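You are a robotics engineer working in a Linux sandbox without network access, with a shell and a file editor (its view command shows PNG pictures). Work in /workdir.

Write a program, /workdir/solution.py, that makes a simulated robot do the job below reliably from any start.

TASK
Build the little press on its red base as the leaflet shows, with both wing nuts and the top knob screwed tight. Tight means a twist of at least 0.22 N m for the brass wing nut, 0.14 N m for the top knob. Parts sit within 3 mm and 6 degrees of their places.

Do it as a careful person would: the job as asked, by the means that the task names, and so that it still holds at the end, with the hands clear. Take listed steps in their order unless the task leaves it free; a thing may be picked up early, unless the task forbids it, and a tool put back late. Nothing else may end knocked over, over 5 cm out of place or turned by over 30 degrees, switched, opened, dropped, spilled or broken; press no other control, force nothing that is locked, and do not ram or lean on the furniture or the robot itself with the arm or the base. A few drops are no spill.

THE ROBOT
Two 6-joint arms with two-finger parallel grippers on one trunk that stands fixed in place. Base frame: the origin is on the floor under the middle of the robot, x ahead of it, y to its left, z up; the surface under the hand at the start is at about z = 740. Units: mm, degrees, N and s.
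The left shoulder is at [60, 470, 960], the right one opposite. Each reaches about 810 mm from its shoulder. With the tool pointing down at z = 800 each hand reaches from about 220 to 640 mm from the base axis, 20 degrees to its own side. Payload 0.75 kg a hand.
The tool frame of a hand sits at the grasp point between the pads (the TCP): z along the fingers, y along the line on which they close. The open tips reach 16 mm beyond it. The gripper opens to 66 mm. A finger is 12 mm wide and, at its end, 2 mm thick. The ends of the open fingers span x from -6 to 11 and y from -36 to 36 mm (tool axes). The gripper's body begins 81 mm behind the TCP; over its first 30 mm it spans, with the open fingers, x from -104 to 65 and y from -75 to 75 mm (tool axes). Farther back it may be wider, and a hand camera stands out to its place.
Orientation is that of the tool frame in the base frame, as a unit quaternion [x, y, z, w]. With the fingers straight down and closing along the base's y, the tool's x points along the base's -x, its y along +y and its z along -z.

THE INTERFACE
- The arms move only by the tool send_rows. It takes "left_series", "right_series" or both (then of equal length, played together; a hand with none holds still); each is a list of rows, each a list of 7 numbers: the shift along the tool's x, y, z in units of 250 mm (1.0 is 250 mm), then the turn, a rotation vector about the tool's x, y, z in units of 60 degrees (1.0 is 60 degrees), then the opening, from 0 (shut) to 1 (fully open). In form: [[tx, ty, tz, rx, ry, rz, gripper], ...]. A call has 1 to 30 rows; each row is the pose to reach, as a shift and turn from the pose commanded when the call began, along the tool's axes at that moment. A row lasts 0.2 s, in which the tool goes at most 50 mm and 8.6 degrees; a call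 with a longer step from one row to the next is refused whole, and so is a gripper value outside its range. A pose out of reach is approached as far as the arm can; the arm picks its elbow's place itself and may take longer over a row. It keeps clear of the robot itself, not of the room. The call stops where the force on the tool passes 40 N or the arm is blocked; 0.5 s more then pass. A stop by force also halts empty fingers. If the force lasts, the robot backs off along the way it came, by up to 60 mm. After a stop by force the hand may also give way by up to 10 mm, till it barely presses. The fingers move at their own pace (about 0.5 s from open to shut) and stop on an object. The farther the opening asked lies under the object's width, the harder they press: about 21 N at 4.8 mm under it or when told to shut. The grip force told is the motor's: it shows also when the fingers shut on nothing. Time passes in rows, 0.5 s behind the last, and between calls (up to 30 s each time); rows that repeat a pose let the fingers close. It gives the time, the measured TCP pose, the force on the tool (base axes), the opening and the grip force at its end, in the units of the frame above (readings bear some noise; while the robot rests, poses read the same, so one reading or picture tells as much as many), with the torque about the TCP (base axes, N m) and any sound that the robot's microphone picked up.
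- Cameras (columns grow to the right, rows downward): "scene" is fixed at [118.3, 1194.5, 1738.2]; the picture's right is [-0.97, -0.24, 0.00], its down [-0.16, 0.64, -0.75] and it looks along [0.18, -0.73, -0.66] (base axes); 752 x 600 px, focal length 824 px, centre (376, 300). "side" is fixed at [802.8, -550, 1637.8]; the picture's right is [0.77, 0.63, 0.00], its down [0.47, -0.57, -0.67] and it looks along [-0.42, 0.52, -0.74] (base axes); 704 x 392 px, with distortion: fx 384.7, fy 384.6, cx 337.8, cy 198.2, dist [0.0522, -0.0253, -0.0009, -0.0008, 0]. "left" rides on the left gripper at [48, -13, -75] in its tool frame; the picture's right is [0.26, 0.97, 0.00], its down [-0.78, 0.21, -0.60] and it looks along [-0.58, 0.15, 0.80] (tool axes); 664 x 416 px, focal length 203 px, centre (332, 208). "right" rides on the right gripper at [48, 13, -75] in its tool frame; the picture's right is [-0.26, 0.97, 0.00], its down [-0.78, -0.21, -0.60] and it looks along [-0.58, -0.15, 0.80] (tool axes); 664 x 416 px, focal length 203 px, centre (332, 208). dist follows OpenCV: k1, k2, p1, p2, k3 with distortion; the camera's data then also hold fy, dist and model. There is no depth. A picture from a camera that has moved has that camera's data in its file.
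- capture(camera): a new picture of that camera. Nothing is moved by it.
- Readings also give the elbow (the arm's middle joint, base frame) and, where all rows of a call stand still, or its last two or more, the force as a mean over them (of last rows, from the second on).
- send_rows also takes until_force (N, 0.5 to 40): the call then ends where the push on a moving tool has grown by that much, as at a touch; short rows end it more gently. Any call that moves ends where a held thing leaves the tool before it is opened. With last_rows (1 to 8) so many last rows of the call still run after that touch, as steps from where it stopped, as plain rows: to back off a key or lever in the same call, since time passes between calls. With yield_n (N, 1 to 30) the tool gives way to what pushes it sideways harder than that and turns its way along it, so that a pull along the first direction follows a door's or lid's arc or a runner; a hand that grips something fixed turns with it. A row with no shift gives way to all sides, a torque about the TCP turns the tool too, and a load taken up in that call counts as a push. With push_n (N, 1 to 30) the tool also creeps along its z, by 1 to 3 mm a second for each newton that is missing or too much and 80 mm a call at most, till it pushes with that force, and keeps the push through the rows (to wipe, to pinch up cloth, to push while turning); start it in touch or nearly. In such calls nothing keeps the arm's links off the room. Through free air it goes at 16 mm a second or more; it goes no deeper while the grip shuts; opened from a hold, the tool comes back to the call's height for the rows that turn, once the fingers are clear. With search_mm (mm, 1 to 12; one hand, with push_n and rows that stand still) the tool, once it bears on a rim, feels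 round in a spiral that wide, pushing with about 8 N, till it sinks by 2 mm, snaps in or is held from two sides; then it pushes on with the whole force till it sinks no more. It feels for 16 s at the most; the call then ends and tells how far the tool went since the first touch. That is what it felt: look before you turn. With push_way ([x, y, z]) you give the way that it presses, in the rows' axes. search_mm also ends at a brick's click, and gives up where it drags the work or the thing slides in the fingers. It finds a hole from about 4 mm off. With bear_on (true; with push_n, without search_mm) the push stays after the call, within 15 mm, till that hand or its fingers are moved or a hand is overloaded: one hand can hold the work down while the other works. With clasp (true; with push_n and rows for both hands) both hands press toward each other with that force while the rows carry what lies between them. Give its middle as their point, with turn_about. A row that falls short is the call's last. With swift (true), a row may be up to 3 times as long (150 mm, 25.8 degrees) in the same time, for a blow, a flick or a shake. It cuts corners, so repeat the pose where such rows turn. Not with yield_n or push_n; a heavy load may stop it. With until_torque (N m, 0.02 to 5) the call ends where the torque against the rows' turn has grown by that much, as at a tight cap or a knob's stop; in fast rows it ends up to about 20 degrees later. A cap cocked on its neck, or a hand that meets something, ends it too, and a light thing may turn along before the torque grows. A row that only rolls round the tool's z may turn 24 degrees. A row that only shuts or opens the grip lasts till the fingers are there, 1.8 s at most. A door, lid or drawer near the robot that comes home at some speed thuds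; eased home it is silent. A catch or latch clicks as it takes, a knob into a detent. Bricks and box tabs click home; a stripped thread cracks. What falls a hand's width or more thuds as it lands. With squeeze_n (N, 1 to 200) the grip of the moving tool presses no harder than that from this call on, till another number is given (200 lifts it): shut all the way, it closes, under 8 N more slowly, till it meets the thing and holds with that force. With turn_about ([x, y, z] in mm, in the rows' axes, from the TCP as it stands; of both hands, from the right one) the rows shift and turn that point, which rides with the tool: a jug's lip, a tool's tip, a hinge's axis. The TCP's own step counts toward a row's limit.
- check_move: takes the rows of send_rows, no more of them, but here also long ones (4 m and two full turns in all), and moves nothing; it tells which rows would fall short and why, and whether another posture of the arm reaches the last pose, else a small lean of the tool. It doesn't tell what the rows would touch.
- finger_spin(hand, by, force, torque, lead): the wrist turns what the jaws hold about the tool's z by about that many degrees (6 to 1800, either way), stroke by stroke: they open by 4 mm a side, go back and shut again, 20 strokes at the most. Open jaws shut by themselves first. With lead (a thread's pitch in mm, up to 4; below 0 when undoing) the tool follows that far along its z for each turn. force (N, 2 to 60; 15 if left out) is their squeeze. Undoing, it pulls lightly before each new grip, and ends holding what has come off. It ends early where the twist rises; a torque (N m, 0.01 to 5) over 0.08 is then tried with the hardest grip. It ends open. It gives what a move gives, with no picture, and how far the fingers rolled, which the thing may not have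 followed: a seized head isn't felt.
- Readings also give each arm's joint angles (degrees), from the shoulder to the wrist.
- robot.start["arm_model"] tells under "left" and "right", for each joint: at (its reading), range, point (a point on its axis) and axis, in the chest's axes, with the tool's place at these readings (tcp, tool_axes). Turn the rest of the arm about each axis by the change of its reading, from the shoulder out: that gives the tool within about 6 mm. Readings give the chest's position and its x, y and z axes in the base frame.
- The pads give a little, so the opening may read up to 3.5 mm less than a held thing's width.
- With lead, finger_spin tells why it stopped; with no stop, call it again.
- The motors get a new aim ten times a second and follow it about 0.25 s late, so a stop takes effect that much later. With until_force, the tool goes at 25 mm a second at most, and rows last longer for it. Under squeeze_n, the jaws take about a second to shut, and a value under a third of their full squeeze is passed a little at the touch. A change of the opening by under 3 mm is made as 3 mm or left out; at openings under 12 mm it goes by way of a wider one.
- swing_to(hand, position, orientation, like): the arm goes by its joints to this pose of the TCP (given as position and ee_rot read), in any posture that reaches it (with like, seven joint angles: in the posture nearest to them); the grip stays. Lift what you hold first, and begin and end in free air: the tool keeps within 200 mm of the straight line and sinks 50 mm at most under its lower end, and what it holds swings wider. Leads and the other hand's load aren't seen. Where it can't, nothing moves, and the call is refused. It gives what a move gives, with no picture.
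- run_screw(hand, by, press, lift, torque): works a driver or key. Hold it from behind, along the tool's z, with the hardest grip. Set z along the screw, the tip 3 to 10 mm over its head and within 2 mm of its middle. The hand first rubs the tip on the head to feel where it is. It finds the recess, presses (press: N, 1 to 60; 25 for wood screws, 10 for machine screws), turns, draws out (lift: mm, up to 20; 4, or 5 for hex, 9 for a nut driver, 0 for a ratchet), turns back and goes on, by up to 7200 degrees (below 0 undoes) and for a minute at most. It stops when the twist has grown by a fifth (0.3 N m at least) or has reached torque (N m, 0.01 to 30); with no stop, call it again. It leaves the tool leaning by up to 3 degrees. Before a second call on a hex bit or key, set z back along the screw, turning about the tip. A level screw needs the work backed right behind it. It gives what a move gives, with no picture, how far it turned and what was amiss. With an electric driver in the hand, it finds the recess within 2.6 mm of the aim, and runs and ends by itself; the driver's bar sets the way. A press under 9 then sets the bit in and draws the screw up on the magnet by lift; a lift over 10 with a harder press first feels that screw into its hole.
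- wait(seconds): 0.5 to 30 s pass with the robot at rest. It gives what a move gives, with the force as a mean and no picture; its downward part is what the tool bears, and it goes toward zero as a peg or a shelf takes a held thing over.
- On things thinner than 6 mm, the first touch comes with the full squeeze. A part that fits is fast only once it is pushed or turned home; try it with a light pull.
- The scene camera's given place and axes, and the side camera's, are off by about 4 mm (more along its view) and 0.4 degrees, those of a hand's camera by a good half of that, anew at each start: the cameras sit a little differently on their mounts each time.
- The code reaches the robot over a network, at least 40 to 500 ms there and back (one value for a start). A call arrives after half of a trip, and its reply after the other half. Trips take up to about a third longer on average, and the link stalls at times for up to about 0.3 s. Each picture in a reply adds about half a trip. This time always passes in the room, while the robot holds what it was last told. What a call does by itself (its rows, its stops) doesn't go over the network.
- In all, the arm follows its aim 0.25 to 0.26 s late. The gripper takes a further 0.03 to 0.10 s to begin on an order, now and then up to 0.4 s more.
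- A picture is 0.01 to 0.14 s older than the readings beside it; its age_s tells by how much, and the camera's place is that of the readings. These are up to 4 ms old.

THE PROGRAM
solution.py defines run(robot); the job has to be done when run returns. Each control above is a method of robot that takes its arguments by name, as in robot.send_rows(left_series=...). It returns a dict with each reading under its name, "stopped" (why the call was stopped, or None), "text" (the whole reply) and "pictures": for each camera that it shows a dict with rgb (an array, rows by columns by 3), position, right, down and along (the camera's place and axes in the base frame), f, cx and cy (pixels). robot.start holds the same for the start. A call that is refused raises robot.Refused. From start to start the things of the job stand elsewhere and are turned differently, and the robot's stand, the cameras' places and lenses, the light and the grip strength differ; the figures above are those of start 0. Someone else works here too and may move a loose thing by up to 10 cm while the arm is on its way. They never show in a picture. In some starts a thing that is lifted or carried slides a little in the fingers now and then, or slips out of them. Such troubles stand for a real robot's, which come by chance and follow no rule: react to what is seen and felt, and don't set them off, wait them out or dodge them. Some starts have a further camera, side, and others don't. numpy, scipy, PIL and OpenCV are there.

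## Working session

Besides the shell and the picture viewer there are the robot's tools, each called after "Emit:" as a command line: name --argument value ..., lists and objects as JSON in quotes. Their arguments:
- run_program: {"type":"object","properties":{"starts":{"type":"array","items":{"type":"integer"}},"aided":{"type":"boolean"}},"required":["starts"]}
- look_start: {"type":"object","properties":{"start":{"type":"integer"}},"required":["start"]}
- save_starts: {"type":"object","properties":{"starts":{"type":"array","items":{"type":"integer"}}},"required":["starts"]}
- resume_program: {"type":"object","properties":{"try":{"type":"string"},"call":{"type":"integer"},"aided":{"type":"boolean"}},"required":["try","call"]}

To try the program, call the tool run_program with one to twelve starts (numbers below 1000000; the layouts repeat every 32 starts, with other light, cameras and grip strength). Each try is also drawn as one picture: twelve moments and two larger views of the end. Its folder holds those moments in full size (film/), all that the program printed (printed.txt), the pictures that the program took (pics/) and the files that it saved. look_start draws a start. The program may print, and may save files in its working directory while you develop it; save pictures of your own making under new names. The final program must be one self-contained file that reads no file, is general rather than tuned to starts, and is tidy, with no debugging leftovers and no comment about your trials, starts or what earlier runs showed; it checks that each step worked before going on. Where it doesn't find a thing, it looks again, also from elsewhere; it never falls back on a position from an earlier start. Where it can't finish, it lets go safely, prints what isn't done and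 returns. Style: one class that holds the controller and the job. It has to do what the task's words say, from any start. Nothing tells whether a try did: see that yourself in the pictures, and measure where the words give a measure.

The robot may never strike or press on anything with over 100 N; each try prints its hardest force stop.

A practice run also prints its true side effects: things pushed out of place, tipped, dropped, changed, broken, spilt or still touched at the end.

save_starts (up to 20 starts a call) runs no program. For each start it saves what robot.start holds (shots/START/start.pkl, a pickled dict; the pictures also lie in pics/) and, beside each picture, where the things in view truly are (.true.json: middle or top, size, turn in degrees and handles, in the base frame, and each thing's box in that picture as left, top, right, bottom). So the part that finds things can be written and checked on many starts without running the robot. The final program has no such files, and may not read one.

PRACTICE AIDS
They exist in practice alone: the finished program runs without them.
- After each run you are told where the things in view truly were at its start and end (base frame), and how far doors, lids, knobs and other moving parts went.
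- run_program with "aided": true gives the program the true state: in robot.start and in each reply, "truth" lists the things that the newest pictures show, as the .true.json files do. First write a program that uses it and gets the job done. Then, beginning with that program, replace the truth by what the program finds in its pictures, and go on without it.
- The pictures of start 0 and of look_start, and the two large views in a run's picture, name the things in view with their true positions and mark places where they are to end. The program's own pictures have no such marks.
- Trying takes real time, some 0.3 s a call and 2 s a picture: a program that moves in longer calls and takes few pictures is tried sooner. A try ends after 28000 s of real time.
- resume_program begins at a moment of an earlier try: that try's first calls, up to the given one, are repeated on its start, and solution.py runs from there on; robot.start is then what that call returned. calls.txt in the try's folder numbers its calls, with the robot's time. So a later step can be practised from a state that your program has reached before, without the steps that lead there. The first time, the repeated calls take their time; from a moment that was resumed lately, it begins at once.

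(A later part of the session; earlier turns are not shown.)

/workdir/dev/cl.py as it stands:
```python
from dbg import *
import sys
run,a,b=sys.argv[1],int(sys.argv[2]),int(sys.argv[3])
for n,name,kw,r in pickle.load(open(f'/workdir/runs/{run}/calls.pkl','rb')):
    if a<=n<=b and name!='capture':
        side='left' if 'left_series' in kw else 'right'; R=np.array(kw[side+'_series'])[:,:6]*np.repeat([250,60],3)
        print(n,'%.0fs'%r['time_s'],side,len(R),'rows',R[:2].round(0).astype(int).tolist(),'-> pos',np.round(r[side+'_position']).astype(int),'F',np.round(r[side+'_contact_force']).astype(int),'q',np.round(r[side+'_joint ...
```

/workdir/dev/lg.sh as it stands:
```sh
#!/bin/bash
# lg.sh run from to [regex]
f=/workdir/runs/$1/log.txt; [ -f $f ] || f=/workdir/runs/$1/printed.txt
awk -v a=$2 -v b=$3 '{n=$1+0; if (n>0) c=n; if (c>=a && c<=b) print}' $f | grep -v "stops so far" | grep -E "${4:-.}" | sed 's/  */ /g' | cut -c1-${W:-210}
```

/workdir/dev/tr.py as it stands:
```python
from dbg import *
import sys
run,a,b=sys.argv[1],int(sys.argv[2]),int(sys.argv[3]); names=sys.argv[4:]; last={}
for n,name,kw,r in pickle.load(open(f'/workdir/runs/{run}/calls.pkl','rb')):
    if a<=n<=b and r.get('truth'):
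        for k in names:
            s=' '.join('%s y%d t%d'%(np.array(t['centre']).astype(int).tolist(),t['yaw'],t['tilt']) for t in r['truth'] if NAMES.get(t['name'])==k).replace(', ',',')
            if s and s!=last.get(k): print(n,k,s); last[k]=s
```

```bash
cd /workdir/runs; for d in 023_start* 024_start*; do f=$d/log.txt; [ -f $f ] || continue; awk -v d=$d '/> pick_up hoop/ {on=1; print d, $11,$12,$13} on && /in hand/ {h=$0} on && / lower | raise / {n=split($0,a,"\\("); s=""; for(i=(n>5?n-4:2);i<=n;i++) s=s "(" a[i]; print "   ",$3,s} on && /seat hoop/ {print "   ",substr(h,index(h,"in hand")); print "   ",$5,$6,substr($0,index($0,"true")); on=0}' $f | sed 's/  */ /g' | cut -c1-170; done
```

```text
023_start0 lean 0 0
 lower (0.5 -0.1 4.1|3) (0.4 -0.6 0.1|-3) (1.5 0.5 -0.2|2) (-0.6 -0.6 -5.3|3) (-0.6 -0.3 -6.1|4) [ 0.1 -0.8 0. ]
 in hand [ 1.3 -0.2 2. 0.5 -0.9 1. ]
 True q0.71 true [410 50 820] y-145 t0 z[812 828]
023_start12 lean 31 31
 lower (1.5 1.0 3.8|2) (0.1 0.7 0.9|4) (-0.1 0.3 -1.5|3) (-0.3 -0.1 -3.9|2) (-0.6 -0.6 -6.9|2) [-0.7 0.2 0.3]
 in hand [ 4. -0.2 2.7 -1.1 -3.1 -0.8]
 True q0.74 true [459 100 820] y-8 t0 z[812 828]
023_start13 lean 0 0
023_start13 lean 0 0
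 lower (-0.7 -0.8 -0.3|-2) (-0.7 -0.8 -0.2|0) (-0.7 -0.7 -0.2|-1) (0.5 0.1 -5.7|-0) (0.3 -0.2 -8.8|-2) [-0.6 0.2 -0. ]
 in hand [ 0.7 -0. 3. 0.1 0.1 1.5]
 True q0.69 true [410 0 820] y84 t0 z[812 828]
023_start15 lean 0 0
 lower (-0.3 1.0 1.2|3) (0.0 0.3 -0.7|3) (0.0 0.3 -2.5|4) (-0.6 -0.3 -5.3|4) (-0.2 -0.4 -7.5|4) [ 0. -0.1 0. ]
 in hand [ 0.8 -0. 3.1 0.4 0.2 1.2]
 True q0.71 true [ 410 -150 820] y-171 t0 z[812 828]
023_start16 lean 21 21
 lower (-1.0 0.3 -0.6|-2) (-2.2 0.7 -2.2|-3) (-0.7 1.8 -1.3|-2) (0.2 -0.5 -5.3|-2) (0.5 -0.1 -6.0|-1) [-0.1 0.4 0.1]
 in hand [ 2.1 -0. 0.9 -0.8 0.1 0.7]
 True q0.73 true [511 50 820] y-32 t0 z[812 828]
023_start18 lean 0 0
 lower (-0.2 -0.1 6.0|2) (-0.7 -0.2 4.3|3) (-0.9 -1.0 1.0|2) (-0.9 -0.8 -2.5|1) (0.9 0.8 -6.3|1) [-0.2 1.3 -0. ]
 in hand [ 2.7 -0.1 -0.9 0.2 -1.3 0.1]
 True q0.80 true [461 -1 820] y-127 t0 z[812 828]
023_start19 lean 0 0
 lower (-0.3 0.2 1.4|-4) (-1.1 -0.6 -1.8|-2) (-0.6 -0.5 -1.5|-6) (-0.5 -0.2 -1.3|-1) (0.9 0.5 -6.5|-4) [-0.6 -0. 0.2]
 in hand [ 1.5 -0.7 2.7 -0.5 -0.5 -0.7]
 True q0.74 true [411 49 820] y-145 t0 z[812 828]
023_start3 lean 0 0
 lower (-0.4 0.7 0.9|3) (-0.5 0.4 -1.8|2) (-0.4 0.3 -2.9|3) (0.3 -0.0 -4.8|3) (0.1 -0.0 -7.4|3) [-0.1 -0. 0.1]
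 in hand [ 0.7 -0.2 0.6 0.4 -1.2 0. ]
 True q0.82 true [460 -51 820] y-69 t0 z[812 828]
024_start0 lean 0 0
 lower (-0.3 -0.3 0.6|0) (-0.1 0.0 -0.2|3) (0.1 0.3 -1.7|3) (0.5 0.7 -3.8|4) (-0.4 -1.0 -9.2|3) [ 0.5 -0.2 -0.1]
 raise (0.2 0.1 -5.0|-2) (0.5 -0.4 -5.0|-3) (-0.1 -0.4 -5.1|-4) (-0.7 -1.3 -5.2|-6) (0.4 0.4 0.7|-5)
 in hand [ 0.5 -0.1 1.5 0.5 -0.4 -1.1]
 True q0.73 true [410 50 820] y-165 t0 z[812 828]
024_start14 lean 10 10
 lower (0.1 -1.0 1.9|1) (1.5 0.9 0.4|2) (0.9 -0.1 -1.0|0) (0.3 -0.1 -3.2|4) (-0.2 -0.5 -6.7|2) [-0.3 -0. -0.1]
 raise (-0.3 -1.0 -5.1|-3) (0.2 0.8 -3.6|-0) (-0.0 0.6 -4.3|-1) (-1.4 -1.2 -3.7|-5) (0.4 0.4 4.2|-4)
 in hand [-0.4 0. 3.9 0.9 0.1 -1.2]
 True q0.77 true [510 0 820] y-56 t0 z[812 828]
024_start15 lean 0 0
 lower (-0.1 -0.3 0.8|-0) (0.4 -0.2 -0.8|3) (0.7 0.3 -1.6|3) (0.1 -0.4 -4.8|5) (-0.4 -0.7 -7.2|4) [ 0.1 0.2 -0. ]
 raise (-0.3 -0.2 -5.7|-6) (0.0 -0.1 -4.5|-8) (0.1 -0.2 -3.6|-9) (-0.1 -0.6 -2.4|-9) (0.9 0.3 1.5|-9)
 in hand [-1.9 -0. 1.3 0. -0.7 -0.3]
 True q0.74 true [ 410 -150 820] y-173 t0 z[812 828]
024_start16 lean 31 31
024_start16 lean 21 21
 lower (0.5 -0.6 3.0|3) (-0.4 -0.1 -0.2|4) (-0.6 -0.7 -3.9|4) (-0.3 -1.2 -5.8|3) (0.2 -0.9 -7.4|4) [ 0. -0.3 -0.1]
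 raise (-0.3 0.1 -3.1|-4) (-0.0 -0.0 -2.5|-4) (0.1 0.2 -2.4|-5) (-1.1 0.8 -2.6|-8) (-0.8 0.7 -0.3|-8)
 in hand [-1.7 -0.7 2.7 -0.6 -0.5 -0.3]
 True q0.79 true [510 50 820] y125 t0 z[812 828]
024_start17 lean 0 0
 lower (1.0 0.0 -0.5|3) (1.1 0.1 -2.0|4) (1.1 0.2 -2.0|5) (1.5 0.3 -4.4|5) (0.7 0.1 -4.8|3) [-0.7 -0. -0.3]
 raise (-0.3 -0.4 -4.7|-10) (-0.6 -0.7 -4.1|-15) (-0.4 -0.9 -4.0|-15) (0.5 -1.7 -1.7|-12) (1.7 -1.7 1.2|-12)
 in hand [ 2.4 -0. -0.1 1.1 -0.3 1. ]
 True q0.36 true [408 52 814] y-164 t15 z[785 843]
024_start18 lean 0 0
 lower (-0.6 -0.3 1.3|0) (-0.7 -0.7 -0.7|1) (-0.7 -0.7 -0.8|1) (1.4 1.4 -0.7|3) (0.2 -0.1 -6.0|2) [-0.3 1. -0. ]
 raise (0.1 -0.1 -6.1|-1) (-0.6 -0.5 -6.4|-3) (-0.5 -0.7 -4.4|-4) (0.4 -0.1 0.1|-4)
 in hand [ 2.5 -0.7 2.9 -0.7 -0.9 -0.2]
 True q0.86 true [460 0 820] y-127 t0 z[812 828]
024_start2 lean 0 0
 lower (-0.3 0.6 6.5|4) (-0.4 1.1 5.1|3) (-1.2 1.2 3.4|1) (-1.2 1.1 3.3|5) (0.4 1.3 3.2|6) [-0. 1.5 0.2]
 lower (-2.5 2.1 -3.8|1) (-2.1 1.7 -4.5|1) (-1.2 1.7 -4.6|4) (-0.4 1.0 -8.1|3) [ 1.5 2.5 -0.2]
 raise (-1.2 -0.4 -5.6|-5) (0.7 -1.0 -3.3|-6) (2.3 -1.9 -1.2|-4) (1.8 -2.0 -0.7|-5) (1.4 -1.8 0.3|-4)
 in hand [-0.6 -0. 0.8 0.4 -0.3 1.2]
 True q0.76 true [460 0 820] y-121 t0 z[812 828]
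024_start3 lean 0 0
 lower (0.3 0.5 0.9|2) (0.3 0.5 -0.7|2) (1.9 -0.8 -0.7|1) (0.2 -0.0 -1.3|3) (0.1 -0.4 -2.3|3) [-0.3 0.6 0.2]
 raise (0.1 -0.5 -2.7|1) (0.2 -0.7 -3.2|0) (-0.8 -1.6 -3.4|-2) (-1.5 -1.4 -2.2|-3) (-0.7 -0.3 -0.4|-3)
 in hand [-2.6 -0.6 4.7 0.3 -0.3 0.3]
 True q0.78 true [460 -51 820] y-47 t0 z[812 828]
024_start7 lean 0 0
 lower (0.5 0.4 0.5|4) (0.5 0.6 0.5|4) (-0.5 -0.0 -2.3|1) (-0.4 0.3 -3.7|3) (-0.1 0.2 -6.3|3) [ 0.1 -0.2 -0.1]
 raise (-1.4 -0.4 -5.3|-13) (0.3 -0.4 -3.1|-6) (0.4 -0.5 -3.2|-9) (0.0 -0.5 -3.0|-12) (-0.7 -0.5 -0.4|-5)
 in hand [ 4.3 0.1 -2.6 0.3 -0.4 3.3]
 True q0.79 true [461 0 820] y54 t0 z[812 828]
```

```bash
cd /workdir/dev; cat fin.py | head -20; python fin.py 023; python fin.py 024; python tr.py 024_start17 240 273 stave | cut -c1-150 | tail -22
```

```text
from dbg import *
import sys
for d in sorted(glob.glob(f'/workdir/runs/{sys.argv[1]}_*')):
    calls=pickle.load(open(d+'/calls.pkl','rb')); seen={}
    pl=[t for c in calls for t in c[3].get('truth') or [] if t['name']=='drain plate' and t['foot_top_z'][0]==754]
    if not pl: continue
    B=np.round(np.array(pl[0]['centre'][:2])/10)*10
    for n,name,kw,r in calls:
        for t in r.get('truth') or []:
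            if t['name']=='stave panel' and np.hypot(*(t['centre'][:2]-B))<55 and t['centre'][2]<798:
                k=round(np.degrees(np.arctan2(*(t['centre'][:2]-B)[::-1]))/72)%5; s=seen.setdefault(k,[])
                if not s or s[-1][1]!=t['tilt']: s.append((n,t['tilt']))
    print(d[-7:],' | '.join(' '.join('%d:t%d'%x for x in s[-4:]) for s in seen.values()))
_start0 97:t1 100:t0 252:t8 253:t1 | 130:t1 133:t0 252:t1 253:t0 | 159:t1 163:t0 249:t1 252:t0 | 192:t0 | 221:t1 224:t0
start12 822:t1 827:t2 843:t1 849:t2 | 841:t2 846:t1 848:t2 849:t3 | 805:t3 806:t2 825:t3 827:t2 | 822:t3 827:t2 842:t3 849:t2 | 677:t3 681:t2 700:t3 787:t2
start13 105:t1 108:t0 | 135:t1 140:t0 285:t1 286:t0 | 321:t1 323:t2 326:t1 621:t0 | 286:t1 321:t2 419:t1 641:t0 | 222:t1 226:t0 282:t1 283:t0
start14 145:t1 151:t0 | 176:t0 178:t1 180:t0 | 213:t0 | 246:t0 248:t1 251:t0
start15 253:t0 254:t1 260:t0
start16 106:t0 254:t2 255:t1 256:t0 | 137:t1 140:t0 254:t1 256:t0 | 254:t2 255:t0 256:t1 260:t0 | 201:t0 256:t1 259:t5 260:t2 | 229:t0 256:t1 259:t6 260:t4
start18 108:t0 283:t3 284:t0 | 147:t0 281:t2 283:t10 284:t1 | 169:t1 172:t0 280:t1 281:t0 | 199:t0 281:t1 283:t2 284:t0 | 280:t1 281:t0 283:t1 284:t0
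start19 
_start3 171:t1 173:t0 174:t1 176:t0 | 199:t0 202:t1 203:t2 204:t0 | 251:t0 385:t7 386:t1 | 382:t1 384:t0 385:t1 386:t0 | 352:t1 357:t0 382:t1 385:t0
_start0 100:t1 103:t2 104:t1 105:t0 | 131:t1 138:t0 | 168:t1 172:t0 263:t1 266:t0 | 266:t0 269:t1 270:t2 271:t0 | 232:t0
start12 
start14 325:t2 327:t1 330:t2 331:t0 | 328:t1 330:t3 331:t0 333:t1 | 201:t0 202:t1 206:t0 333:t2 | 235:t2 239:t0 | 292:t0
start15 298:t1 299:t0 342:t1 344:t0 | 150:t1 152:t0 297:t1 298:t0 | 303:t0 336:t1 342:t2 344:t1 | 301:t1 305:t0 307:t1 336:t0 | 263:t1 267:t0 293:t1 294:t0
start16 293:t0 294:t2 296:t1 307:t0 | 294:t1 295:t2 296:t1 297:t0 | 167:t0 291:t1 307:t0 | 196:t1 200:t0 | 222:t1 228:t0 294:t1 297:t0
start17 1513:t2 1565:t3 1567:t2 1571:t3 | 1406:t2 1436:t3 1437:t2 1571:t3 | 1284:t3 1287:t2 1571:t1 1573:t2 | 1563:t3 1565:t2 1567:t3 1573:t2 | 1517:t1 1518:t2 1540:t1 1544:t2
start18 102:t0 105:t1 106:t0 | 135:t1 139:t0 | 167:t0 287:t1 289:t0 | 197:t0 201:t1 202:t0 291:t2 | 250:t1 256:t0 291:t2
_start2 488:t1 489:t2 490:t1 491:t0 | 488:t1 489:t2 496:t1 498:t0 | 488:t1 489:t2 490:t1 498:t0 | 314:t0 494:t1 497:t0 | 445:t179 448:t180 494:t179 495:t180
_start3 156:t1 160:t0 445:t2 447:t0 | 209:t0 445:t1 447:t0 480:t1 | 244:t1 245:t0 445:t2 447:t0 | 295:t0 | 445:t179 446:t180 481:t179 485:t180
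_start7 
240 stave [424,96,794] y73 t0 [458,50,794] y0 t0 [371,22,794] y-144 t0 [426,4,794] y-72 t0 [372,79,794] y144 t0
255 stave [424,96,794] y73 t0 [458,50,794] y0 t0 [371,22,794] y-144 t0 [426,4,794] y-72 t0 [372,79,794] y144 t1
256 stave [424,96,794] y73 t0 [458,50,794] y0 t0 [371,22,794] y-144 t0 [426,4,794] y-72 t0 [372,79,794] y144 t0
257 stave [424,96,794] y73 t0 [458,50,794] y0 t0 [372,22,794] y-144 t0 [426,5,794] y-72 t0 [372,79,794] y144 t1
258 stave [424,96,794] y73 t0 [458,50,794] y0 t0 [371,22,794] y-144 t0 [426,4,794] y-72 t0 [372,79,794] y144 t1
261 stave [424,95,794] y73 t1 [458,50,794] y0 t0 [371,22,794] y-144 t0 [426,4,794] y-72 t0 [372,79,794] y144 t1
268 stave [424,96,794] y73 t0 [458,50,794] y0 t0 [371,22,794] y-144 t0 [426,4,794] y-72 t0 [372,79,794] y144 t0
270 stave [424,94,794] y72 t2 [456,51,794] y-1 t3 [373,23,794] y-145 t3 [424,6,794] y-70 t3 [373,77,794] y144 t2
```

```bash
cd /workdir/dev; for s in 3 2; do grep "stave" ../runs/024_start$s/log.txt | grep "new\|> pick_up\|seat stave" | sed 's/  */ /g' | cut -c1-175; grep '!!' ../runs/024_start$s/log.txt;  done
```

```text
48 146s new stave [312.1 287.6 739.9 y168 t0] true [313 292 780] y167 t0 z[740 820]
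48 146s new stave [432.3 302.8 740.0 y-68 t0] true [430 310 780] y-67 t0 z[740 820]
48 146s new stave [604.2 -17.8 739.8 y-175 t0] true [606 -13 780] y-174 t0 z[740 820]
48 146s new stave [552.5 169.0 740.3 y46 t0] true [550 170 780] y46 t0 z[740 820]
48 146s new stave [533.3 63.6 740.0 y-46 t0] true [531 69 780] y-46 t0 z[740 820]
111 281s > pick_up stave left cost 7.1 seat None lean 9 10 w8 [432.3 302.8 740.0 y-68 t0] -> [381.5 54.0 740.0 y-60 t0] cpu 1
134 319s > pick_up stave right cost 1.1 seat 0 lean 19 19 w8 [381.6 54.1 740.1 y-60 t1] -> [511.0 -54.8 754.0 y0 t0] cpu 0
162 363s seat stave True q0.64 w114 [-0.5 -0.8 -0.1 0.1 0.1 -0.1] true [508 -49 794] y0 t0 z[754 834]
162 363s > pick_up stave left cost 9.0 seat None lean 9 10 w8 [552.5 169.0 740.3 y46 t0] -> [392.0 114.5 740.0 y-30 t0] cpu 1
185 400s > pick_up stave right cost 3.0 seat 4 lean 29 30 w8 [391.8 115.2 739.7 y-30 t0] -> [476.3 -102.5 754.0 y-72 t0] cpu 0
215 447s seat stave True q0.61 w126 [-0.5 -0.9 -0.5 0.2 -0.4 0.6] true [476 -96 794] y-72 t0 z[754 834]
215 447s > pick_up stave left cost 3.8 seat 1 lean 30 30 w8 [312.1 287.6 739.9 y168 t0] -> [476.3 -7.0 754.0 y72 t0] cpu 0
251 502s seat stave True q0.67 w132 [-0.5 -0.3 -0.3 -0.1 -0.2 0.1] true [476 -5 794] y72 t0 z[754 834]
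251 502s > pick_up stave left cost 16.6 seat None lean 38 38 w57 [533.3 63.6 740.0 y-46 t0] -> [390.1 174.0 740.0 y-120 t0] cpu 1
274 538s > pick_up stave left cost 1.8 seat 3 lean 20 19 w8 [390.9 174.6 740.0 y-117 t1] -> [420.2 -84.3 754.0 y-144 t0] cpu 0
302 579s seat stave True q0.66 w143 [ 0.5 -0.4 -0.4 0.1 -0.1 0.5] true [421 -79 794] y-144 t0 z[754 834]
302 579s > pick_up stave left cost 19.9 seat None lean 59 59 w8 [604.2 -17.8 739.8 y-175 t0] -> [379.6 55.9 740.0 y150 t0] cpu 1
327 618s > pick_up stave left cost 38.1 seat None lean 5 6 w57 [324.9 76.9 748.3 y135 t92] -> [513.2 258.7 748.2 y-144 t90] cpu 0
329 626s > pick_up stave left cost 36.3 seat None lean 6 6 w57 [310.7 92.6 747.8 y84 t90] -> [433.2 188.7 748.2 y-144 t90] cpu 0
357 665s > pick_up stave right cost 17.2 seat None lean 53 38 w57 [431.9 187.9 748.5 y-6 t92] -> [381.2 -173.4 740.0 y72 t0] cpu 0
386 715s > pick_up stave right cost 0.8 seat 2 lean 9 10 w8 [382.0 -174.0 739.9 y72 t1] -> [420.2 -25.3 754.0 y144 t0] cpu 0
415 757s seat stave True q0.47 w131 [-0.1 0.8 -0.1 0.2 -0.3 -0.2] true [422 -21 794] y144 t180 z[754 834]
506 896s   !! pick_up the grip missed
51 152s new stave [509.7 219.0 739.8 y-134 t1] true [514 226 780] y-134 t0 z[740 820]
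51 152s new stave [583.3 -67.7 740.1 y66 t0] true [584 -65 780] y66 t0 z[740 820]
51 152s new stave [431.4 331.1 740.0 y130 t0] true [434 336 780] y130 t0 z[740 820]
51 152s new stave [598.1 107.5 739.9 y-52 t0] true [598 115 780] y-53 t0 z[740 820]
51 152s new stave [307.7 376.3 740.0 y39 t0] true [306 382 780] y40 t0 z[740 820]
83 222s > pick_up stave left cost 3.0 seat 0 lean 30 30 w8 [431.4 331.1 740.0 y130 t0] -> [508.8 -6.1 754.0 y0 t0] cpu 0
113 265s seat stave True q0.67 w148 [-1. 0.7 -0.8 -0.4 -0.4 -0.2] true [508 0 794] y0 t0 z[754 834]
113 265s > pick_up stave left cost 8.7 seat None lean 9 10 w8 [307.7 376.3 740.0 y39 t0] -> [579.3 275.1 740.0 y60 t0] cpu 1
147 328s new stave [330.7 421.4 748.2 y87 t88] true [309 462 749] y121 t86 z[737 761]
147 328s > pick_up stave left cost 9.4 seat None lean 10 10 w8 [509.7 219.0 739.8 y-134 t1] -> [389.0 172.5 740.0 y-72 t0] cpu 1
169 365s > pick_up stave left cost 3.5 seat 1 lean 29 30 w8 [390.3 172.8 740.0 y-72 t0] -> [474.1 41.6 754.0 y72 t0] cpu 0
198 406s seat stave True q0.70 w123 [-0.9 0.6 -1. -0.2 -0.3 -0.4] true [476 46 794] y72 t0 z[754 834]
198 406s > pick_up stave left cost 6.2 seat 4 lean 29 30 w8 [598.1 107.5 739.9 y-52 t0] -> [474.1 -53.9 754.0 y-72 t0] cpu 0
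233 452s seat stave True q0.66 w145 [ 0.3 -1.1 -0.6 0.2 -0.2 0.7] true [476 -46 794] y-71 t0 z[754 834]
233 452s > pick_up stave right cost 12.4 seat None lean 28 29 w57 [583.3 -67.7 740.1 y66 t0] -> [549.0 -144.8 740.0 y72 t0] cpu 0
268 522s new stave [535.0 -135.5 748.2 y100 t88] true [558 -90 749] y61 t86 z[737 761]
268 522s > pick_up stave left cost 16.0 seat None lean 30 58 w57 [330.7 421.4 748.2 y87 t88] -> [389.0 265.2 740.0 y72 t0] cpu 0
292 565s > pick_up stave left cost 1.2 seat 2 lean 10 10 w8 [389.3 265.0 739.8 y71 t0] -> [418.0 23.4 754.0 y144 t0] cpu 0
321 604s seat stave True q0.61 w89 [-1.4 0.7 -0.3 -0. -0.3 -0.1] true [422 28 794] y144 t0 z[754 834]
321 604s > pick_up stave right cost 39.2 seat None lean 28 26 w57 [535.0 -135.5 748.2 y100 t88] -> [420.9 -199.6 748.2 y144 t90] cpu 0
345 647s > pick_up stave right cost 15.8 seat None lean 41 48 w57 [425.1 -199.2 749.0 y176 t90] -> [549.0 -154.8 740.0 y72 t0] cpu 0
347 653s > pick_up stave right cost 14.9 seat None lean 43 38 w57 [421.2 -196.5 748.1 y140 t82] -> [549.0 -154.8 740.0 y72 t0] cpu 0
371 705s new stave [425.5 -193.8 748.0 y103 t89] true [ 394 -168 749] y145 t86 z[737 761]
371 705s > pick_up stave right cost 15.8 seat None lean 40 48 w57 [425.5 -193.8 748.0 y103 t89] -> [549.0 -154.8 740.0 y72 t0] cpu 0
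395 775s new stave [359.3 -150.9 748.3 y124 t94] true [ 394 -168 749] y145 t86 z[737 761]
395 775s > pick_up stave right cost 16.1 seat None lean 45 48 w57 [359.3 -150.9 748.3 y124 t94] -> [549.0 -154.8 740.0 y72 t0] cpu 0
422 832s > pick_up stave right cost 1.8 seat 3 lean 0 0 w8 [550.4 -155.9 740.1 y71 t1] -> [418.0 -35.6 754.0 y-144 t0] cpu 0
452 874s seat stave True q0.47 w86 [ 0.6 0.8 0.1 -0.2 0.3 -2.2] true [421 -28 794] y-144 t180 z[754 834]
124 283s   !! relay it slipped out of the fingers
245 475s   !! relay it slipped out of the fingers
349 656s   !! pick_up it is not where it was
373 727s   !! pick_up it is not where it was
870 1564s   !! screw_down the grip missed
901 1637s   !! screw_down the grip missed
```

```bash
cd /workdir/dev; W=200 ./lg.sh 024_start3 302 327; python tr.py 024_start3 318 327 stave | sed 's/\[[45][0-9][0-9],-[0-9]*,794\] y[-0-9]* t[0-9]*//g' | cut -c1-150;  W=200 ./lg.sh 024_start2 233 245; python cl.py 024_start2 243 245 | cut -c1-200
```

```text
302 579s base error [-0.7 -0.2 -0.4 0.1 0. -0. ]
302 579s seat stave True q0.66 w143 [ 0.5 -0.4 -0.4 0.1 -0.1 0.5] true [421 -79 794] y-144 t0 z[754 834]
302 579s ADVANCE stave
302 579s > pick_up stave left cost 19.9 seat None lean 59 59 w8 [604.2 -17.8 739.8 y-175 t0] -> [379.6 55.9 740.0 y150 t0] cpu 1
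304 585s fit stave q0.65 w224 [603.5 -17.9 739.6 y-175 t1] moved [ 0.7 0.1 -0.2 0.7 0.1 0.1] true [606 -13 780] y-174 t0 z[740 820]
304 585s lies [603.5 -17.9 739.6 y-175 t1]
306 588s fit stave q0.62 w182 [603.5 -18.1 739.7 y-175 t1] moved [0. 0.2 0.1 0.2 0.2 0.1] true [606 -13 780] y-174 t0 z[740 820]
310 594s settle S(0.4 -0.5 9.0) (-0.4 -0.9 5.2|5) (0.9 -0.6 4.1|8) (1.0 -0.8 3.9|8) [-0. 0.2 0. ] elbow 42
311 596s gap 0 -> 9.9 force 23.1
313 597s fit stave q0.40 w141 [603.8 -20.8 748.6 y-174 t1] moved [-2.5 5.4 -4.4 0.6 0.5 0.3] true [603 -12 793] y-169 t3 z[751 834]
313 597s in hand [ 5.2 0.1 7.3 -0.4 -1.4 -0. ]
313 597s < pick_up True
313 597s > relay 
315 605s fit stave q0.48 w135 [379.1 53.7 765.3 y150 t0] moved [-0.2 -0.1 -0.3 -0.1 0.1 0.1] true [379 62 809] y155 t2 z[768 850]
315 605s in hand [ 5.4 0.1 7.5 -0.6 -1.4 0.1]
323 614s lower (-1.5 -0.9 2.5|4) (-1.4 0.0 -0.2|4) (0.3 0.7 -2.0|4) (0.4 0.3 -3.8|7) (1.6 -0.5 -3.8|9) (2.1 -1.3 -3.9|10) (2.1 -1.6 -4.1|12) [0.4 0.7 0. ]
325 617s gap 28 -> 28.1 force 0.1
327 618s fit stave q0.24 w207 [379.7 55.8 739.9 y151 t0] moved [-0.2 0.1 -0.1 0.2 -0.1 1.2] true [346 79 750] y154 t87 z[738 761]
327 618s lies [324.9 76.9 748.3 y135 t92]
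327 618s ADVANCE stave
327 618s > pick_up stave left cost 38.1 seat None lean 5 6 w57 [324.9 76.9 748.3 y135 t92] -> [513.2 258.7 748.2 y-144 t90] cpu 0
318 stave [377,64,784] y154 t2    
319 stave [379,65,783] y154 t2    
320 stave [379,64,781] y155 t2    
321 stave [380,64,781] y155 t2    
322 stave [380,64,780] y155 t2    
324 stave [380,64,780] y154 t2    
325 stave [384,62,781] y154 t5    
326 stave [339,83,749] y154 t86    
327 stave [346,79,750] y154 t87    
233 452s base error [-0.7 -0.7 -0.1 0. -0.1 0.1]
233 452s seat stave True q0.66 w145 [ 0.3 -1.1 -0.6 0.2 -0.2 0.7] true [476 -46 794] y-71 t0 z[754 834]
233 452s ADVANCE stave
233 452s > pick_up stave right cost 12.4 seat None lean 28 29 w57 [583.3 -67.7 740.1 y66 t0] -> [549.0 -144.8 740.0 y72 t0] cpu 0
236 463s fit stave q0.41 w269 [581.4 -70.0 740.3 y67 t1] moved [-2.9 0.8 0.2 -0. -1.4 0.9] true [584 -65 780] y66 t0 z[740 820]
236 463s lies [581.4 -70.0 740.3 y67 t1]
238 466s fit stave q0.42 w271 [581.0 -69.7 740.6 y67 t2] moved [ 0.1 0.5 0.3 0. -0.6 -0. ] true [584 -65 780] y66 t0 z[740 820]
241 469s settle S(-1.0 -0.0 6.2) (0.0 0.5 3.1|2) (-0.2 0.4 1.7|2) [ 0.3 -0. -0.1] elbow 48
242 470s gap 0 -> 59.5 force 33.4
244 472s fit stave q0.42 w243 [582.3 -67.0 757.3 y67 t2] moved [ 3.1 0.7 0.2 0.5 -0.7 -0. ] true [585 -62 797] y66 t0 z[757 837]
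244 472s in hand [ 0.3 0.1 1.8 -0.4 -2.6 0.2]
244 472s < pick_up True
244 472s > relay 
245 475s STOPPED stopped in row 11 (right hand): the held thing left the tool; the commanded pose is now the measured one
245 475s !! relay it slipped out of the fingers
245 475s > withdraw 
243 472s right 2 rows [[-12, -3, -17, 0, -1, 0], [-23, -6, -34, 1, -2, -1]] -> pos [578 -64 837] F [ 4  2 -8] q [ 34  56   0  46  16  54 -46] 
245 475s right 11 rows [[-11, -3, -21, 0, 0, 0], [-8, -3, -22, 0, 0, 0]] -> pos [ 546 -141  842] F [1 0 1] q [ 29  42   0  72  21  49 -61] e measured one
```

```bash
cd /workdir/runs; grep -l "slipped out" 02[234]_start*/log.txt 022_start*/printed.txt 2>/dev/null | while read f; do awk -v f=${f%%/*} '/> pick_up/ {p=$5; w=$14} /gap 0 ->/ {t=$2; n=$1} /STOPPED.*held thing/ {r=$7} /slipped out/ && $3=="!!" {print f,p,w,"gripped",n,t,"slipped",$1,$2,"row",r,$4}' $f; done; sed -n 1,60p ../dev/src/20_shapes.py
```

```text
023_start0 nut w42 gripped 357 532s slipped 366 543s row 1 relay
023_start0 nut w42 gripped 521 793s slipped 530 804s row 1 relay
023_start13 nut w42 gripped 511 907s slipped 514 916s row 24 relay
023_start13 nut w42 gripped 548 993s slipped 551 1001s row 24 relay
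023_start19 nut w42 gripped 505 808s slipped 514 820s row 1 relay
023_start3 nut w34 gripped 64 187s slipped 69 198s row 1 relay
024_start0 nut w42 gripped 532 815s slipped 535 818s row 4 relay
024_start16 hoop w3 gripped 240 422s slipped 243 427s row 9 fit_in
024_start2 stave w8 gripped 121 279s slipped 124 283s row 7 relay
024_start2 stave w57 gripped 242 470s slipped 245 475s row 11 relay
022_start11 nut w42 gripped 246 412s slipped 257 426s row 1 relay
022_start2 stave w8 gripped 241 393s slipped 244 397s row 7 fit_in
022_start5 stave w8 gripped 155 312s slipped 158 315s row 1 fit_in
022_start6 nut w42 gripped 416 842s slipped 419 846s row 6 relay
022_start6 nut w42 gripped 454 918s slipped 462 928s row 1 relay
# ------------------------------------------------------------------ models of the things

GROUND, RED, SHADE, WOOD, BRASS, BLACK, STEEL, FINGER, HOLE, PAPER = range(10)
PAINTS = np.array([[1, 1, 1], [.85, .28, .33], [.36, .07, .09], [1.05, .74, .55],
                   [.9, .66, .18], [.25, .27, .32], [1, 1, 1.15], [.3, .3, .36], [.3, .3, .35], [1.3, 1.3, 1.45]])
OPPONENT = np.array([[.4, .45, .15], [1.3, -1.3, 0], [.7, .7, -1.4]], np.float32)


def box(x0, x1, y0, y1, z0, z1):
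    return np.array([[x, y, z] for x in (x0, x1) for y in (y0, y1) for z in (z0, z1)], float)


def lathe(profile, sides=24, x=0.0, y=0.0):
    angles = np.arange(sides) * 2 * np.pi / sides
    return np.array([[x + r * np.cos(a), y + r * np.sin(a), z] for r, z in profile for a in angles])


def rod(radius, z0, z1, sides=20, x=0.0, y=0.0):
    return lathe([(radius, z0), (radius, z1)], sides, x, y)


def ring(profile, first, last, count):
    cuts = apply(turn(Z, np.linspace(first, last, count + 1)), [(r, 0, z) for r, z in profile])
    return [np.vstack(pair) for pair in pairwise(cuts)]


def arc(r0, r1, z0, z1, first, last, count):
    return ring([(r0, z0), (r0, z1), (r1, z0), (r1, z1)], first, last, count)


def make_shape(pieces, step=2.0):
    """A body of convex pieces, each (corners, paint) or (corners, top paint, side paint).

    Holds the planes of the faces, for casting rays, and points along the edges, for fitting.
    """
    planes, first, paint, samples = [], [], [], []
    for number, (corners, *paints) in enumerate(pieces):
        hull = ConvexHull(corners)
        alike = (np.abs(hull.equations[:, None] - hull.equations) * [1, 1, 1, .02]).max(2) < 2e-3
        faces, face_of = np.unique(alike.argmax(1), return_inverse=True)
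        face_of = face_of + len(planes)
        first.append(len(planes))
        planes += list(hull.equations[faces])
        paint += [paints[0] if plane[2] > .5 else paints[-1] for plane in hull.equations[faces]]
        for a, neighbours in enumerate(hull.neighbors):
            for opposite, b in enumerate(neighbours):
                if a < b and face_of[a] != face_of[b]:
                    start, end = corners[np.delete(hull.simplices[a], opposite)]
                    length = np.linalg.norm(end - start)
                    count = max(1, round(length / step))
                    samples += [[*(start + (end - start) * (k + .5) / count), *(end - start) / length,
                                 face_of[a], face_of[b], number] for k in range(count)]
    samples, planes = np.array(samples), np.array(planes, np.float32)
    faces = samples[:, 6:8].astype(int)
    return SimpleNamespace(
        pieces=[piece[0] for piece in pieces], corners=np.vstack([piece[0] for piece in pieces]),
        planes=planes, first=np.array(first), paint=np.array(paint),
        owner=np.repeat(np.arange(len(first)), np.diff(first + [len(planes)])),
        points=samples[:, :3], along=samples[:, 3:6], faces=faces, piece=samples[:, 8].astype(int),
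        sharp=(planes[faces[:, 0], :3] * planes[faces[:, 1], :3]).sum(1) < .88)
```

```bash
cd /workdir/dev; W=200 ./lg.sh 024_start15 320 375 | head -40; W=200 ./lg.sh 024_start15 449 461;  W=200 ./lg.sh 024_start15 608 621; W=200 ./lg.sh 024_start3 494 507
```

```text
322 598s fit beam q0.62 w223 [413.6 -155.1 867.0 y-90 t1] moved [ 0.2 0.3 0. 0.2 -0.1 -0.1] true [ 411 -149 925] y-90 t1 z[866 984]
322 598s in hand [-1.1 -0. -0.6 0. -0.4 -0. ]
322 598s base error [ 0. -0.2 -0.1 0. -0. 0. ]
324 600s fit beam q0.62 w222 [411.3 -154.2 858.2 y-90 t0] moved [ 0.1 0.1 0.1 0.1 -0.1 0. ] true [ 409 -149 916] y-90 t1 z[858 974]
324 600s in hand [-1.1 -0.1 -0.7 0.1 -0.4 -0. ]
324 600s base error [ 0.2 -0.3 -0.1 0. -0. 0. ]
326 603s settle (-1.5 0.9 2.3|2) (-0.5 0.4 0.3|2) [0.1 0.5 0.2] elbow 79
339 617s lower (-1.1 -0.6 33.4|-1) (1.0 0.7 31.3|1) (0.7 0.4 29.2|-2) (0.2 0.3 27.7|2) (-0.6 -0.4 24.7|1) (0.1 0.1 22.5|2) (0.2 -0.3 19.4|2) (0.1 -0.4 18.4|4) (0.3 -0.1 16.3|6) (0.1 -0.2 13.1|5) (0.3 
340 621s wiggle sank 0.2
341 622s lower (0.6 -0.3 12.1|16) [ 0. 0.8 -0.2]
342 626s wiggle sank 0.3
343 628s lower (0.7 -0.2 12.0|18) [-0.2 1.2 0. ]
345 629s fit beam q0.39 w196 [411.7 -166.6 834.8 y-91 t9] moved [ 9.2 0.3 -2.4 0.2 -7.5 -0.3] true [ 410 -150 886] y-91 t6 z[817 955]
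345 629s in hand [ 0.4 -0.2 2.2 0.3 7.1 0.3]
345 629s base error [ 0. -0.4 -0.1 0. 0. -0. ]
346 632s STOPPED stopped in row 3 (right hand): the force on the tool passed its limit at 40 N (the readings are from after the
346 632s !! fit_in the arm was stopped on its way
346 632s > withdraw 
347 633s > put_aside 
350 642s fit beam q0.44 w245 [449.9 -614.8 761.8 y150 t2] moved [-6.3 -0.3 -6. -0.1 1.8 0.1] true [ 449 -609 820] y150 t2 z[758 881]
350 642s in hand [-3.2 -0. 8.7 0.2 5.3 0.1]
355 648s lower (-0.2 0.6 3.1|0) (1.0 0.4 1.1|3) (0.6 0.2 -0.4|6) (0.8 -0.2 -0.7|9) [0.1 0.2 0.1]
357 650s gap 56 -> 55.7 force 0.0
360 656s > take_stock 
450 807s fit nut q0.70 w162 [307.7 7.4 747.4 y-0 t90] moved [-0.5 0.2 -1.2 -0.3 0.2 -2.9] true [305 -1 749] y1 t90 z[734 764]
450 807s lies [307.7 7.4 747.4 y-0 t90]
452 809s fit nut q0.66 w158 [307.7 7.0 747.9 y0 t90] moved [-0.1 0.5 0.4 0.1 0.2 0.4] true [305 -1 749] y1 t90 z[734 764]
455 813s settle S(0.3 1.8 7.8) (1.5 2.3 4.8|4) (0.8 0.8 0.7|3) [0.3 0.1 0. ] elbow 96
457 815s lower (0.6 0.8 0.5|9) (0.8 0.7 0.4|11) [ 0.3 -0. 0. ]
459 818s gap 0 -> 3.4 force 33.1
460 819s gap 57.5 -> 57.4 force 0.0
460 819s !! pick_up the grip missed
460 819s > withdraw 
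610 1126s settle S(0.8 -1.2 4.7) (0.4 -1.0 4.0|-4) (0.2 -0.5 3.3|-4) (-0.8 0.6 1.1|-5) [ 0.2 0.1 -0. ] elbow 67
617 1133s lower (-0.5 0.3 1.0|-3) (-0.3 0.1 0.9|1) (1.2 -0.0 0.3|1) (1.6 -1.3 -0.3|2) (1.5 -1.2 -0.6|4) (0.8 -1.1 -1.8|6) (0.9 -1.0 -1.8|7) [ 0.5 0.5 -0.3]
619 1136s gap 0 -> 3.4 force 33.0
620 1138s gap 57.5 -> 57.4 force 0.1
620 1138s !! pick_up the grip missed
620 1138s > withdraw 
495 882s fit nut q0.74 w126 [472.0 -233.2 748.8 y-4 t93] moved [-0.6 -0.2 -1.4 0.4 -2.8 -1.8] true [ 471 -241 749] y-2 t90 z[734 764]
495 882s lies [472.0 -233.2 748.8 y-4 t93]
497 884s fit nut q0.73 w134 [472.0 -233.6 749.1 y-3 t93] moved [-0.1 0.3 0.4 -0.6 1.3 0.1] true [ 471 -241 749] y-2 t90 z[734 764]
500 888s settle S(-1.0 2.3 7.5) (0.9 2.1 4.2|5) (0.5 -0.2 1.6|4) [ 0.5 0.3 -0.2] elbow 97
503 891s lower (1.1 0.1 -1.3|4) (1.3 0.0 -1.7|7) (1.6 -0.1 -1.6|10) [0.4 0.2 0.1]
505 894s STOPPED stopped in row 3 (right hand): the held thing left the tool; the commanded pose is now the measured one
505 894s gap 0 -> 0.0 force 18.0
506 896s gap 57.5 -> 57.4 force 0.1
506 896s !! pick_up the grip missed
506 896s > withdraw 
```

```bash
cd /workdir/dev; W=600 ./lg.sh 024_start15 339 339; python tr.py 024_start15 324 350 beam | cut -c1-150; python cl.py 024_start15 337 347 | cut -c1-170; for s in 0 2 3 7 18; do awk '/> pick_up beam/ {on=1} on && / lower /{print substr($0,length($0)-150)} /seat beam/ {on=0}' ../runs/024_start$s/log.txt; done; awk '/> pick_up beam/ {on=1} on && / lower /{print substr($0,length($0)-150)} /seat beam/ {on=0}' ../runs/024_start15/log.txt | tail -1
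```

```text
339 617s lower (-1.1 -0.6 33.4|-1) (1.0 0.7 31.3|1) (0.7 0.4 29.2|-2) (0.2 0.3 27.7|2) (-0.6 -0.4 24.7|1) (0.1 0.1 22.5|2) (0.2 -0.3 19.4|2) (0.1 -0.4 18.4|4) (0.3 -0.1 16.3|6) (0.1 -0.2 13.1|5) (0.3 -0.2 12.8|7) (0.3 -0.2 12.6|7) (0.4 -0.3 12.4|13) [ 0.1 0.8 -0.2]
325 beam [409,-149,911] y-90 t1
326 beam [410,-149,909] y-90 t1
327 beam [410,-150,905] y-90 t1
328 beam [412,-149,903] y-90 t1
329 beam [411,-149,901] y-90 t1
330 beam [411,-149,899] y-90 t1
331 beam [410,-150,896] y-90 t1
332 beam [411,-150,894] y-90 t1
333 beam [411,-150,891] y-90 t1
334 beam [411,-150,890] y-90 t1
335 beam [411,-150,888] y-90 t3
336 beam [411,-150,885] y-90 t5
337 beam [411,-150,884] y-90 t5
344 beam [410,-150,886] y-91 t6
346 beam [409,-150,886] y-90 t4
347 beam [411,-149,934] y-90 t4
348 beam [448,-609,827] y150 t2
349 beam [449,-609,820] y150 t2
337 615s right 1 rows [[0, 0, 2, 0, 0, 0]] -> pos [ 412 -144  894] F [2 2 7] q [ 45  28   0  82  -5  69 -47] 
338 616s right 1 rows [[0, 0, 2, 0, 0, 0]] -> pos [ 412 -144  894] F [-5 -3  7] q [ 45  28   0  82  -5  69 -47] 
339 617s right 1 rows [[0, 0, 2, 0, 0, 0]] -> pos [ 412 -144  894] F [-4 -2 13] q [ 45  28   0  82  -5  69 -47] 
340 621s right 17 rows [[0, -1, 0, 0, 0, 0], [-1, 0, 0, 0, 0, 0]] -> pos [ 412 -144  894] F [-4 -5 13] q [ 45  28   0  82  -5  69 -47] 
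341 622s right 1 rows [[0, 0, 2, 0, 0, 0]] -> pos [ 412 -144  893] F [ 0  0 16] q [ 45  28   0  82  -5  69 -47] 
342 626s right 17 rows [[-1, -1, 0, 0, 0, 0], [-1, 0, 0, 0, 0, 0]] -> pos [ 412 -144  893] F [ 2  2 17] q [ 45  28   0  82  -5  69 -47] 
343 628s right 1 rows [[0, 1, 2, 0, 0, 0]] -> pos [ 412 -144  893] F [ 0  0 18] q [ 45  28   0  82  -5  69 -47] 
344 629s right 3 rows [[-1, -4, -22, 1, -1, 0], [-1, -7, -45, 3, -2, 0]] -> pos [ 411 -145  904] F [  1   0 -32] q [ 45  28   0  80  -5  73 -46] 
346 632s right 3 rows [[3, 3, 2, -1, -3, 0], [3, 2, -12, -1, -7, 0]] -> pos [ 411 -147  904] F [-10  -9  -4] q [ 43  28   0  81  -1  72 -50] s are from after the stop); t
347 633s right 3 rows [[-1, -3, -22, 1, -1, 0], [-2, -4, -44, 2, -2, 0]] -> pos [ 412 -146  952] F [  2   2 -10] q [ 43  25   0  75  -2  79 -49] 
 15.4|-2) (0.7 0.0 15.5|-2) (0.7 0.4 14.1|-1) (0.0 -0.6 10.2|-1) (0.2 -0.3 9.8|-2) (0.5 -0.3 7.9|-0) (0.6 -0.0 7.0|-1) (0.8 0.4 6.3|0) [-0.9  0.7  0. ]
342 531s   lower (-0.2 0.6 2.2|-3) (-0.2 0.6 2.2|-2) (-0.3 0.3 0.4|0) (-0.1 0.3 -0.5|1) (0.3 0.8 -0.8|5) (0.3 1.0 -0.8|3) [-1.6  0.7  0.2]
2) (-0.1 0.3 10.5|1) (-0.3 0.2 8.7|2) (-0.4 0.1 7.3|0) (-0.8 0.4 3.8|0) (0.4 0.2 2.3|3) (0.4 0.3 0.6|3) (0.5 0.2 -0.6|3) (0.6 0.2 -0.7|7) [0.4 0.7 0.3]
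 26.8|2) (-0.1 -0.3 23.4|2) (0.0 0.0 22.0|3) (-0.0 0.1 20.4|2) (-0.3 0.1 15.3|3) (-0.3 0.2 14.1|4) (-0.4 0.3 12.8|3) (-0.2 0.3 12.4|7) [ 0.1  0.5 -0.3]
484 860s   lower (-0.1 0.7 12.3|2) (-0.1 0.5 12.2|10) [ 0.1  0.8 -0.2]
488 868s   lower (-0.4 0.1 3.7|2) (0.0 -0.1 0.5|3) (0.1 -0.1 -0.3|8) [0.3 0.7 0. ]
0.4 10.5|1) (0.4 0.4 10.3|-3) (0.4 0.3 10.2|1) (-0.6 -0.3 5.3|1) (-0.5 0.0 4.0|2) (-0.7 -0.4 2.0|-1) (0.8 0.4 -0.5|7) (0.8 0.5 -0.6|8) [-1.1  0.2  0.3]
3|-3) (-0.5 -0.5 15.4|-2) (-0.0 -0.2 14.6|1) (0.0 0.4 14.4|0) (0.2 0.5 11.4|-1) (0.1 0.3 9.3|-1) (-0.2 -0.1 6.8|-0) (-0.1 -0.1 6.6|-2) [-0.   0.9  0. ]
335 525s   lower (0.1 -0.3 2.8|-3) (0.1 0.4 2.8|1) (0.2 1.2 0.4|3) (0.2 1.3 -0.1|4) (0.2 1.3 -0.1|5) (0.3 1.3 -0.2|9) [-0.5  1.4  0.1]
(0.3 -0.1 12.7|2) (-0.1 -0.6 8.8|-2) (-0.0 -0.4 8.2|2) (0.2 -0.2 5.2|0) (0.4 0.4 3.8|3) (0.1 0.3 1.7|3) (0.4 0.4 0.4|4) (0.5 0.3 -0.2|11) [0.3 0.3 0. ]
```

```bash
cd /workdir/runs; for f in 024_start*/log.txt; do awk -v f=${f%%/*} '/> pick_up/ {on=($5=="nut"); if(on){l=$12" "$13" "$14; s=$10; split($0,a,"t"); match($0,/t[0-9]+\] ->/); t0=substr($0,RSTART,RLENGTH-4); match($0,/t[0-9]+\] cpu/); t1=substr($0,RSTART,RLENGTH-5); z=""}} on && /fit nut/ && z=="" {z=substr($0,index($0," z[")) } on && /gap 0 ->/ {print f,"lean",l,t0,"->",t1,"seat",s,z,"gap",$6; on=0}' $f; done | sed 's/024_start/s/' | awk '{print}' | cut -c1-90
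```

```text
s0 lean 19 19 w42 t90 -> t90 seat None  z[740 758] gap 41.1
s0 lean 38 20 w42 t90 -> t35 seat None  z[734 764] gap 40.0
s0 lean 15 14 w42 t0 -> t0 seat 0  z[740 763] gap 41.1
s0 lean 43 35 w11 t90 -> t90 seat None  z[740 758] gap 12.2
s0 lean 35 20 w42 t88 -> t35 seat None  z[734 764] gap 40.3
s0 lean 35 45 w42 t115 -> t35 seat None  z[734 761] gap 41.1
s0 lean 0 0 w42 t0 -> t0 seat 1  z[740 763] gap 41.1
s15 lean 1 0 w42 t89 -> t90 seat None  z[740 758] gap 40.8
s15 lean 33 24 w42 t90 -> t35 seat None  z[734 764] gap 3.4
s15 lean 0 0 w42 t0 -> t0 seat 1  z[740 763] gap 40.8
s15 lean 18 19 w11 t90 -> t90 seat None  z[740 758] gap 10.9
s15 lean 30 30 w42 t89 -> t35 seat None  z[734 764] gap 3.4
s15 lean 15 14 w42 t0 -> t0 seat 0  z[740 763] gap 40.8
s18 lean 20 35 w42 t90 -> t35 seat None  z[740 758] gap 40.9
s18 lean 3 5 w42 t1 -> t0 seat 1  z[740 763] gap 40.9
s18 lean 23 30 w42 t89 -> t35 seat None  z[740 758] gap 40.9
s18 lean 0 0 w42 t1 -> t0 seat 0  z[740 763] gap 40.9
s2 lean 24 30 w42 t89 -> t35 seat None  z[740 758] gap 40.9
s2 lean 3 5 w42 t1 -> t0 seat 1  z[740 763] gap 40.9
s2 lean 31 30 w42 t94 -> t35 seat None  z[740 758] gap 40.9
s2 lean 0 0 w42 t0 -> t0 seat 0  z[740 763] gap 40.9
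s3 lean 30 25 w34 t92 -> t90 seat None  z[740 758] gap 33.8
s3 lean 26 35 w42 t93 -> t35 seat None  z[734 764] gap 0.0
s3 lean 18 39 w42 t93 -> t35 seat None  z[740 758] gap 41.0
s3 lean 13 14 w42 t1 -> t0 seat 1  z[740 763] gap 41.0
s3 lean 34 24 w42 t90 -> t35 seat None  z[734 764] gap 40.1
s3 lean 0 0 w42 t0 -> t0 seat 0  z[740 763] gap 41.0
s7 lean 24 30 w42 t90 -> t35 seat None  z[740 758] gap 41.0
s7 lean 0 0 w42 t0 -> t0 seat 1  z[740 763] gap 41.0
s7 lean 3 60 w42 t92 -> t35 seat None  z[740 758] gap 41.0
s7 lean 0 0 w42 t0 -> t0 seat 0  z[740 763] gap 41.0
```

```bash
cd /workdir/dev; cat dbg.py | head -40; cat surveys.py | head -40; cat t41.py
```

```text
import pickle, glob, time, json
import press
from press import *
from common import load, truth, sheet, gam, plot
np.set_printoptions(suppress=True,linewidth=200,precision=2)
def logs(*names): return [r for n in names for r in pickle.load(open(f'/workdir/runs/{n}/log.pkl','rb'))]
def campose(p): return from_axes(p['position'],[p[a] for a in('right','down','along')])
def nominal_mount(h):
    s=1 if h=='left' else -1
    return from_axes([47.6,-12.5*s,-75],np.array([[.2563*s,-.7756,-.5769],[.9666,.2056*s,.153*s],[0,-.5968,.8024]]).T)
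def overlay(view,items,others=(),scale=3,crop=None,pad=12,g=.7,text=None):
    B=inverse(view.pose); items=[(s,B@T) for s,T in items]; others=[(s,B@T) for s,T in others]
    pts=[expected_edges(view,sh,T,[o for o in items if o[1] is not T]+others,most=4000).pixels for sh,T in items]; u=np.vstack(pts) if pts else np.zeros((0,2))
    if crop is None: crop=np.r_[np.maximum(u.min(0)-pad,0),np.minimum(u.max(0)+pad,view.size)].astype(int) if len(u) else (0,0,*view.size)
    crop=np.array(crop)
    im=gam(view.rgb[crop[1]:crop[3],crop[0]:crop[2]],g)
    if scale>20: scale=scale/max(im.shape[:2])
    im=cv2.resize(im,None,fx=scale,fy=scale,interpolation=cv2.INTER_CUBIC)
    for k,p in enumerate(pts):
        for q in (p-crop[:2]+.5)*scale-.5: cv2.circle(im,(int(q[0]*4),int(q[1]*4)),4,[(0,255,0),(0,255,255),(0,90,255),(255,0,255)][k%4],-1,cv2.LINE_AA,2)
    if text: cv2.putText(im,text,(4,14),0,.5,(255,255,255),3); cv2.putText(im,text,(4,14),0,.5,(0,0,200),1)
    return im
NAMES={'drain plate':'plate','stave panel':'stave','press hoop':'hoop','press beam':'beam','hand wheel':'wheel','brass wing nut':'nut','top knob':'knob','leaflet':'leaflet'}
def true_pose(t):
    c=np.array(t['centre'],float); R=turn(Z,t['yaw']); k=NAMES[t['name']]
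    if k=='nut':
        R=R@turn(X,t['tilt']); return shift(*c)@R@shift(z=-11.5)
    return shift(*c)@R@shift(z=-t['size'][2]/2 if t['tilt'] or t['foot_top_z'][0]!=740 else 740-c[2])
def load_view(run,n):
    d=pickle.load(open(f'/workdir/runs/{run}/views/%04d.pkl'%n,'rb')); v=SimpleNamespace(**d); v.rgb=cv2.imdecode(d['rgb'],1); v.hidden=cv2.imdecode(d['hidden'],0); v.n=n
    add_tones(v); return v
def view_numbers(run): return sorted(int(f[-8:-4]) for f in glob.glob(f'/workdir/runs/{run}/views/*.pkl'))
from dbg import *
import re,sys,os
cv2.setNumThreads(1)
def surveys(pattern='022_*'):
    for d in sorted(glob.glob('/workdir/runs/'+pattern)):
        f=d+'/log.txt' if os.path.exists(d+'/log.txt') else d+'/printed.txt'
        for k,m in enumerate(re.finditer(r'SURVEY (\d) (\[.*\])',open(f).read())): yield os.path.basename(d),k,int(m[1]),eval(m[2])
def all_truth(views):
    T={}
    for v in views:
        for t in v.truth or []:
            if t['name'] in NAMES and NAMES[t['name']]!='leaflet' and all(k[0]!=t['name'] or np.hypot(*np.subtract(k[1:],t['centre'][:2]))>5 for k in T): T[(t['name'],*t['centre'][:2])]=t
    return list(T.values())
def state_after(run,n):
    ks=sorted(int(f[:-4]) for f in os.listdir(f'/workdir/runs/{run}/ck')); ks=[k for k in ks if k>=n]
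    return pickle.load(open(f'/workdir/runs/{run}/ck/{ks[0]}.pkl','rb')) if ks else None
from surveys import *
part=int(sys.argv[1])
for i,(run,k,r,ns) in enumerate([s for s in surveys() if s[1]==0]):
    if i%2!=part: continue
    V=[load_view(run,n) for n in ns]; st=state_after(run,ns[-1]); t0=time.time()
    O=[(SHAPES['base'],st['base']),(SHAPES['leaflet'],st['leaflet'])]; out=[]
    for name in list(SIGNS)[1:]:
        P=[p for p in st['parts'] if p.kind==name]; M=np.array([apply(p.pose,KINDS[name].middle)[:2] for p in P]); txt=name+' '
        for j in range(len(P)+1):
            if j==len(P): txt+=' F:'
            for c,sc in islice(likely_places(V,name,O),3 if j<len(P) else 2):
                pose,q=identify(V,KINDS[name],c,O); d=np.linalg.norm(M-apply(pose,KINDS[name].middle)[:2],axis=1).min()
                txt+='%d:%d%s '%(100*sc,100*q,'' if d<3 else '(%d)'%d if d<30 else 'x')
                if d<15 and j<len(P): O.append((SHAPES[name],pose)); break
        out.append(txt)
    print(run[9:],'| '.join(out),'%.1fs'%(time.time()-t0),flush=True)
```

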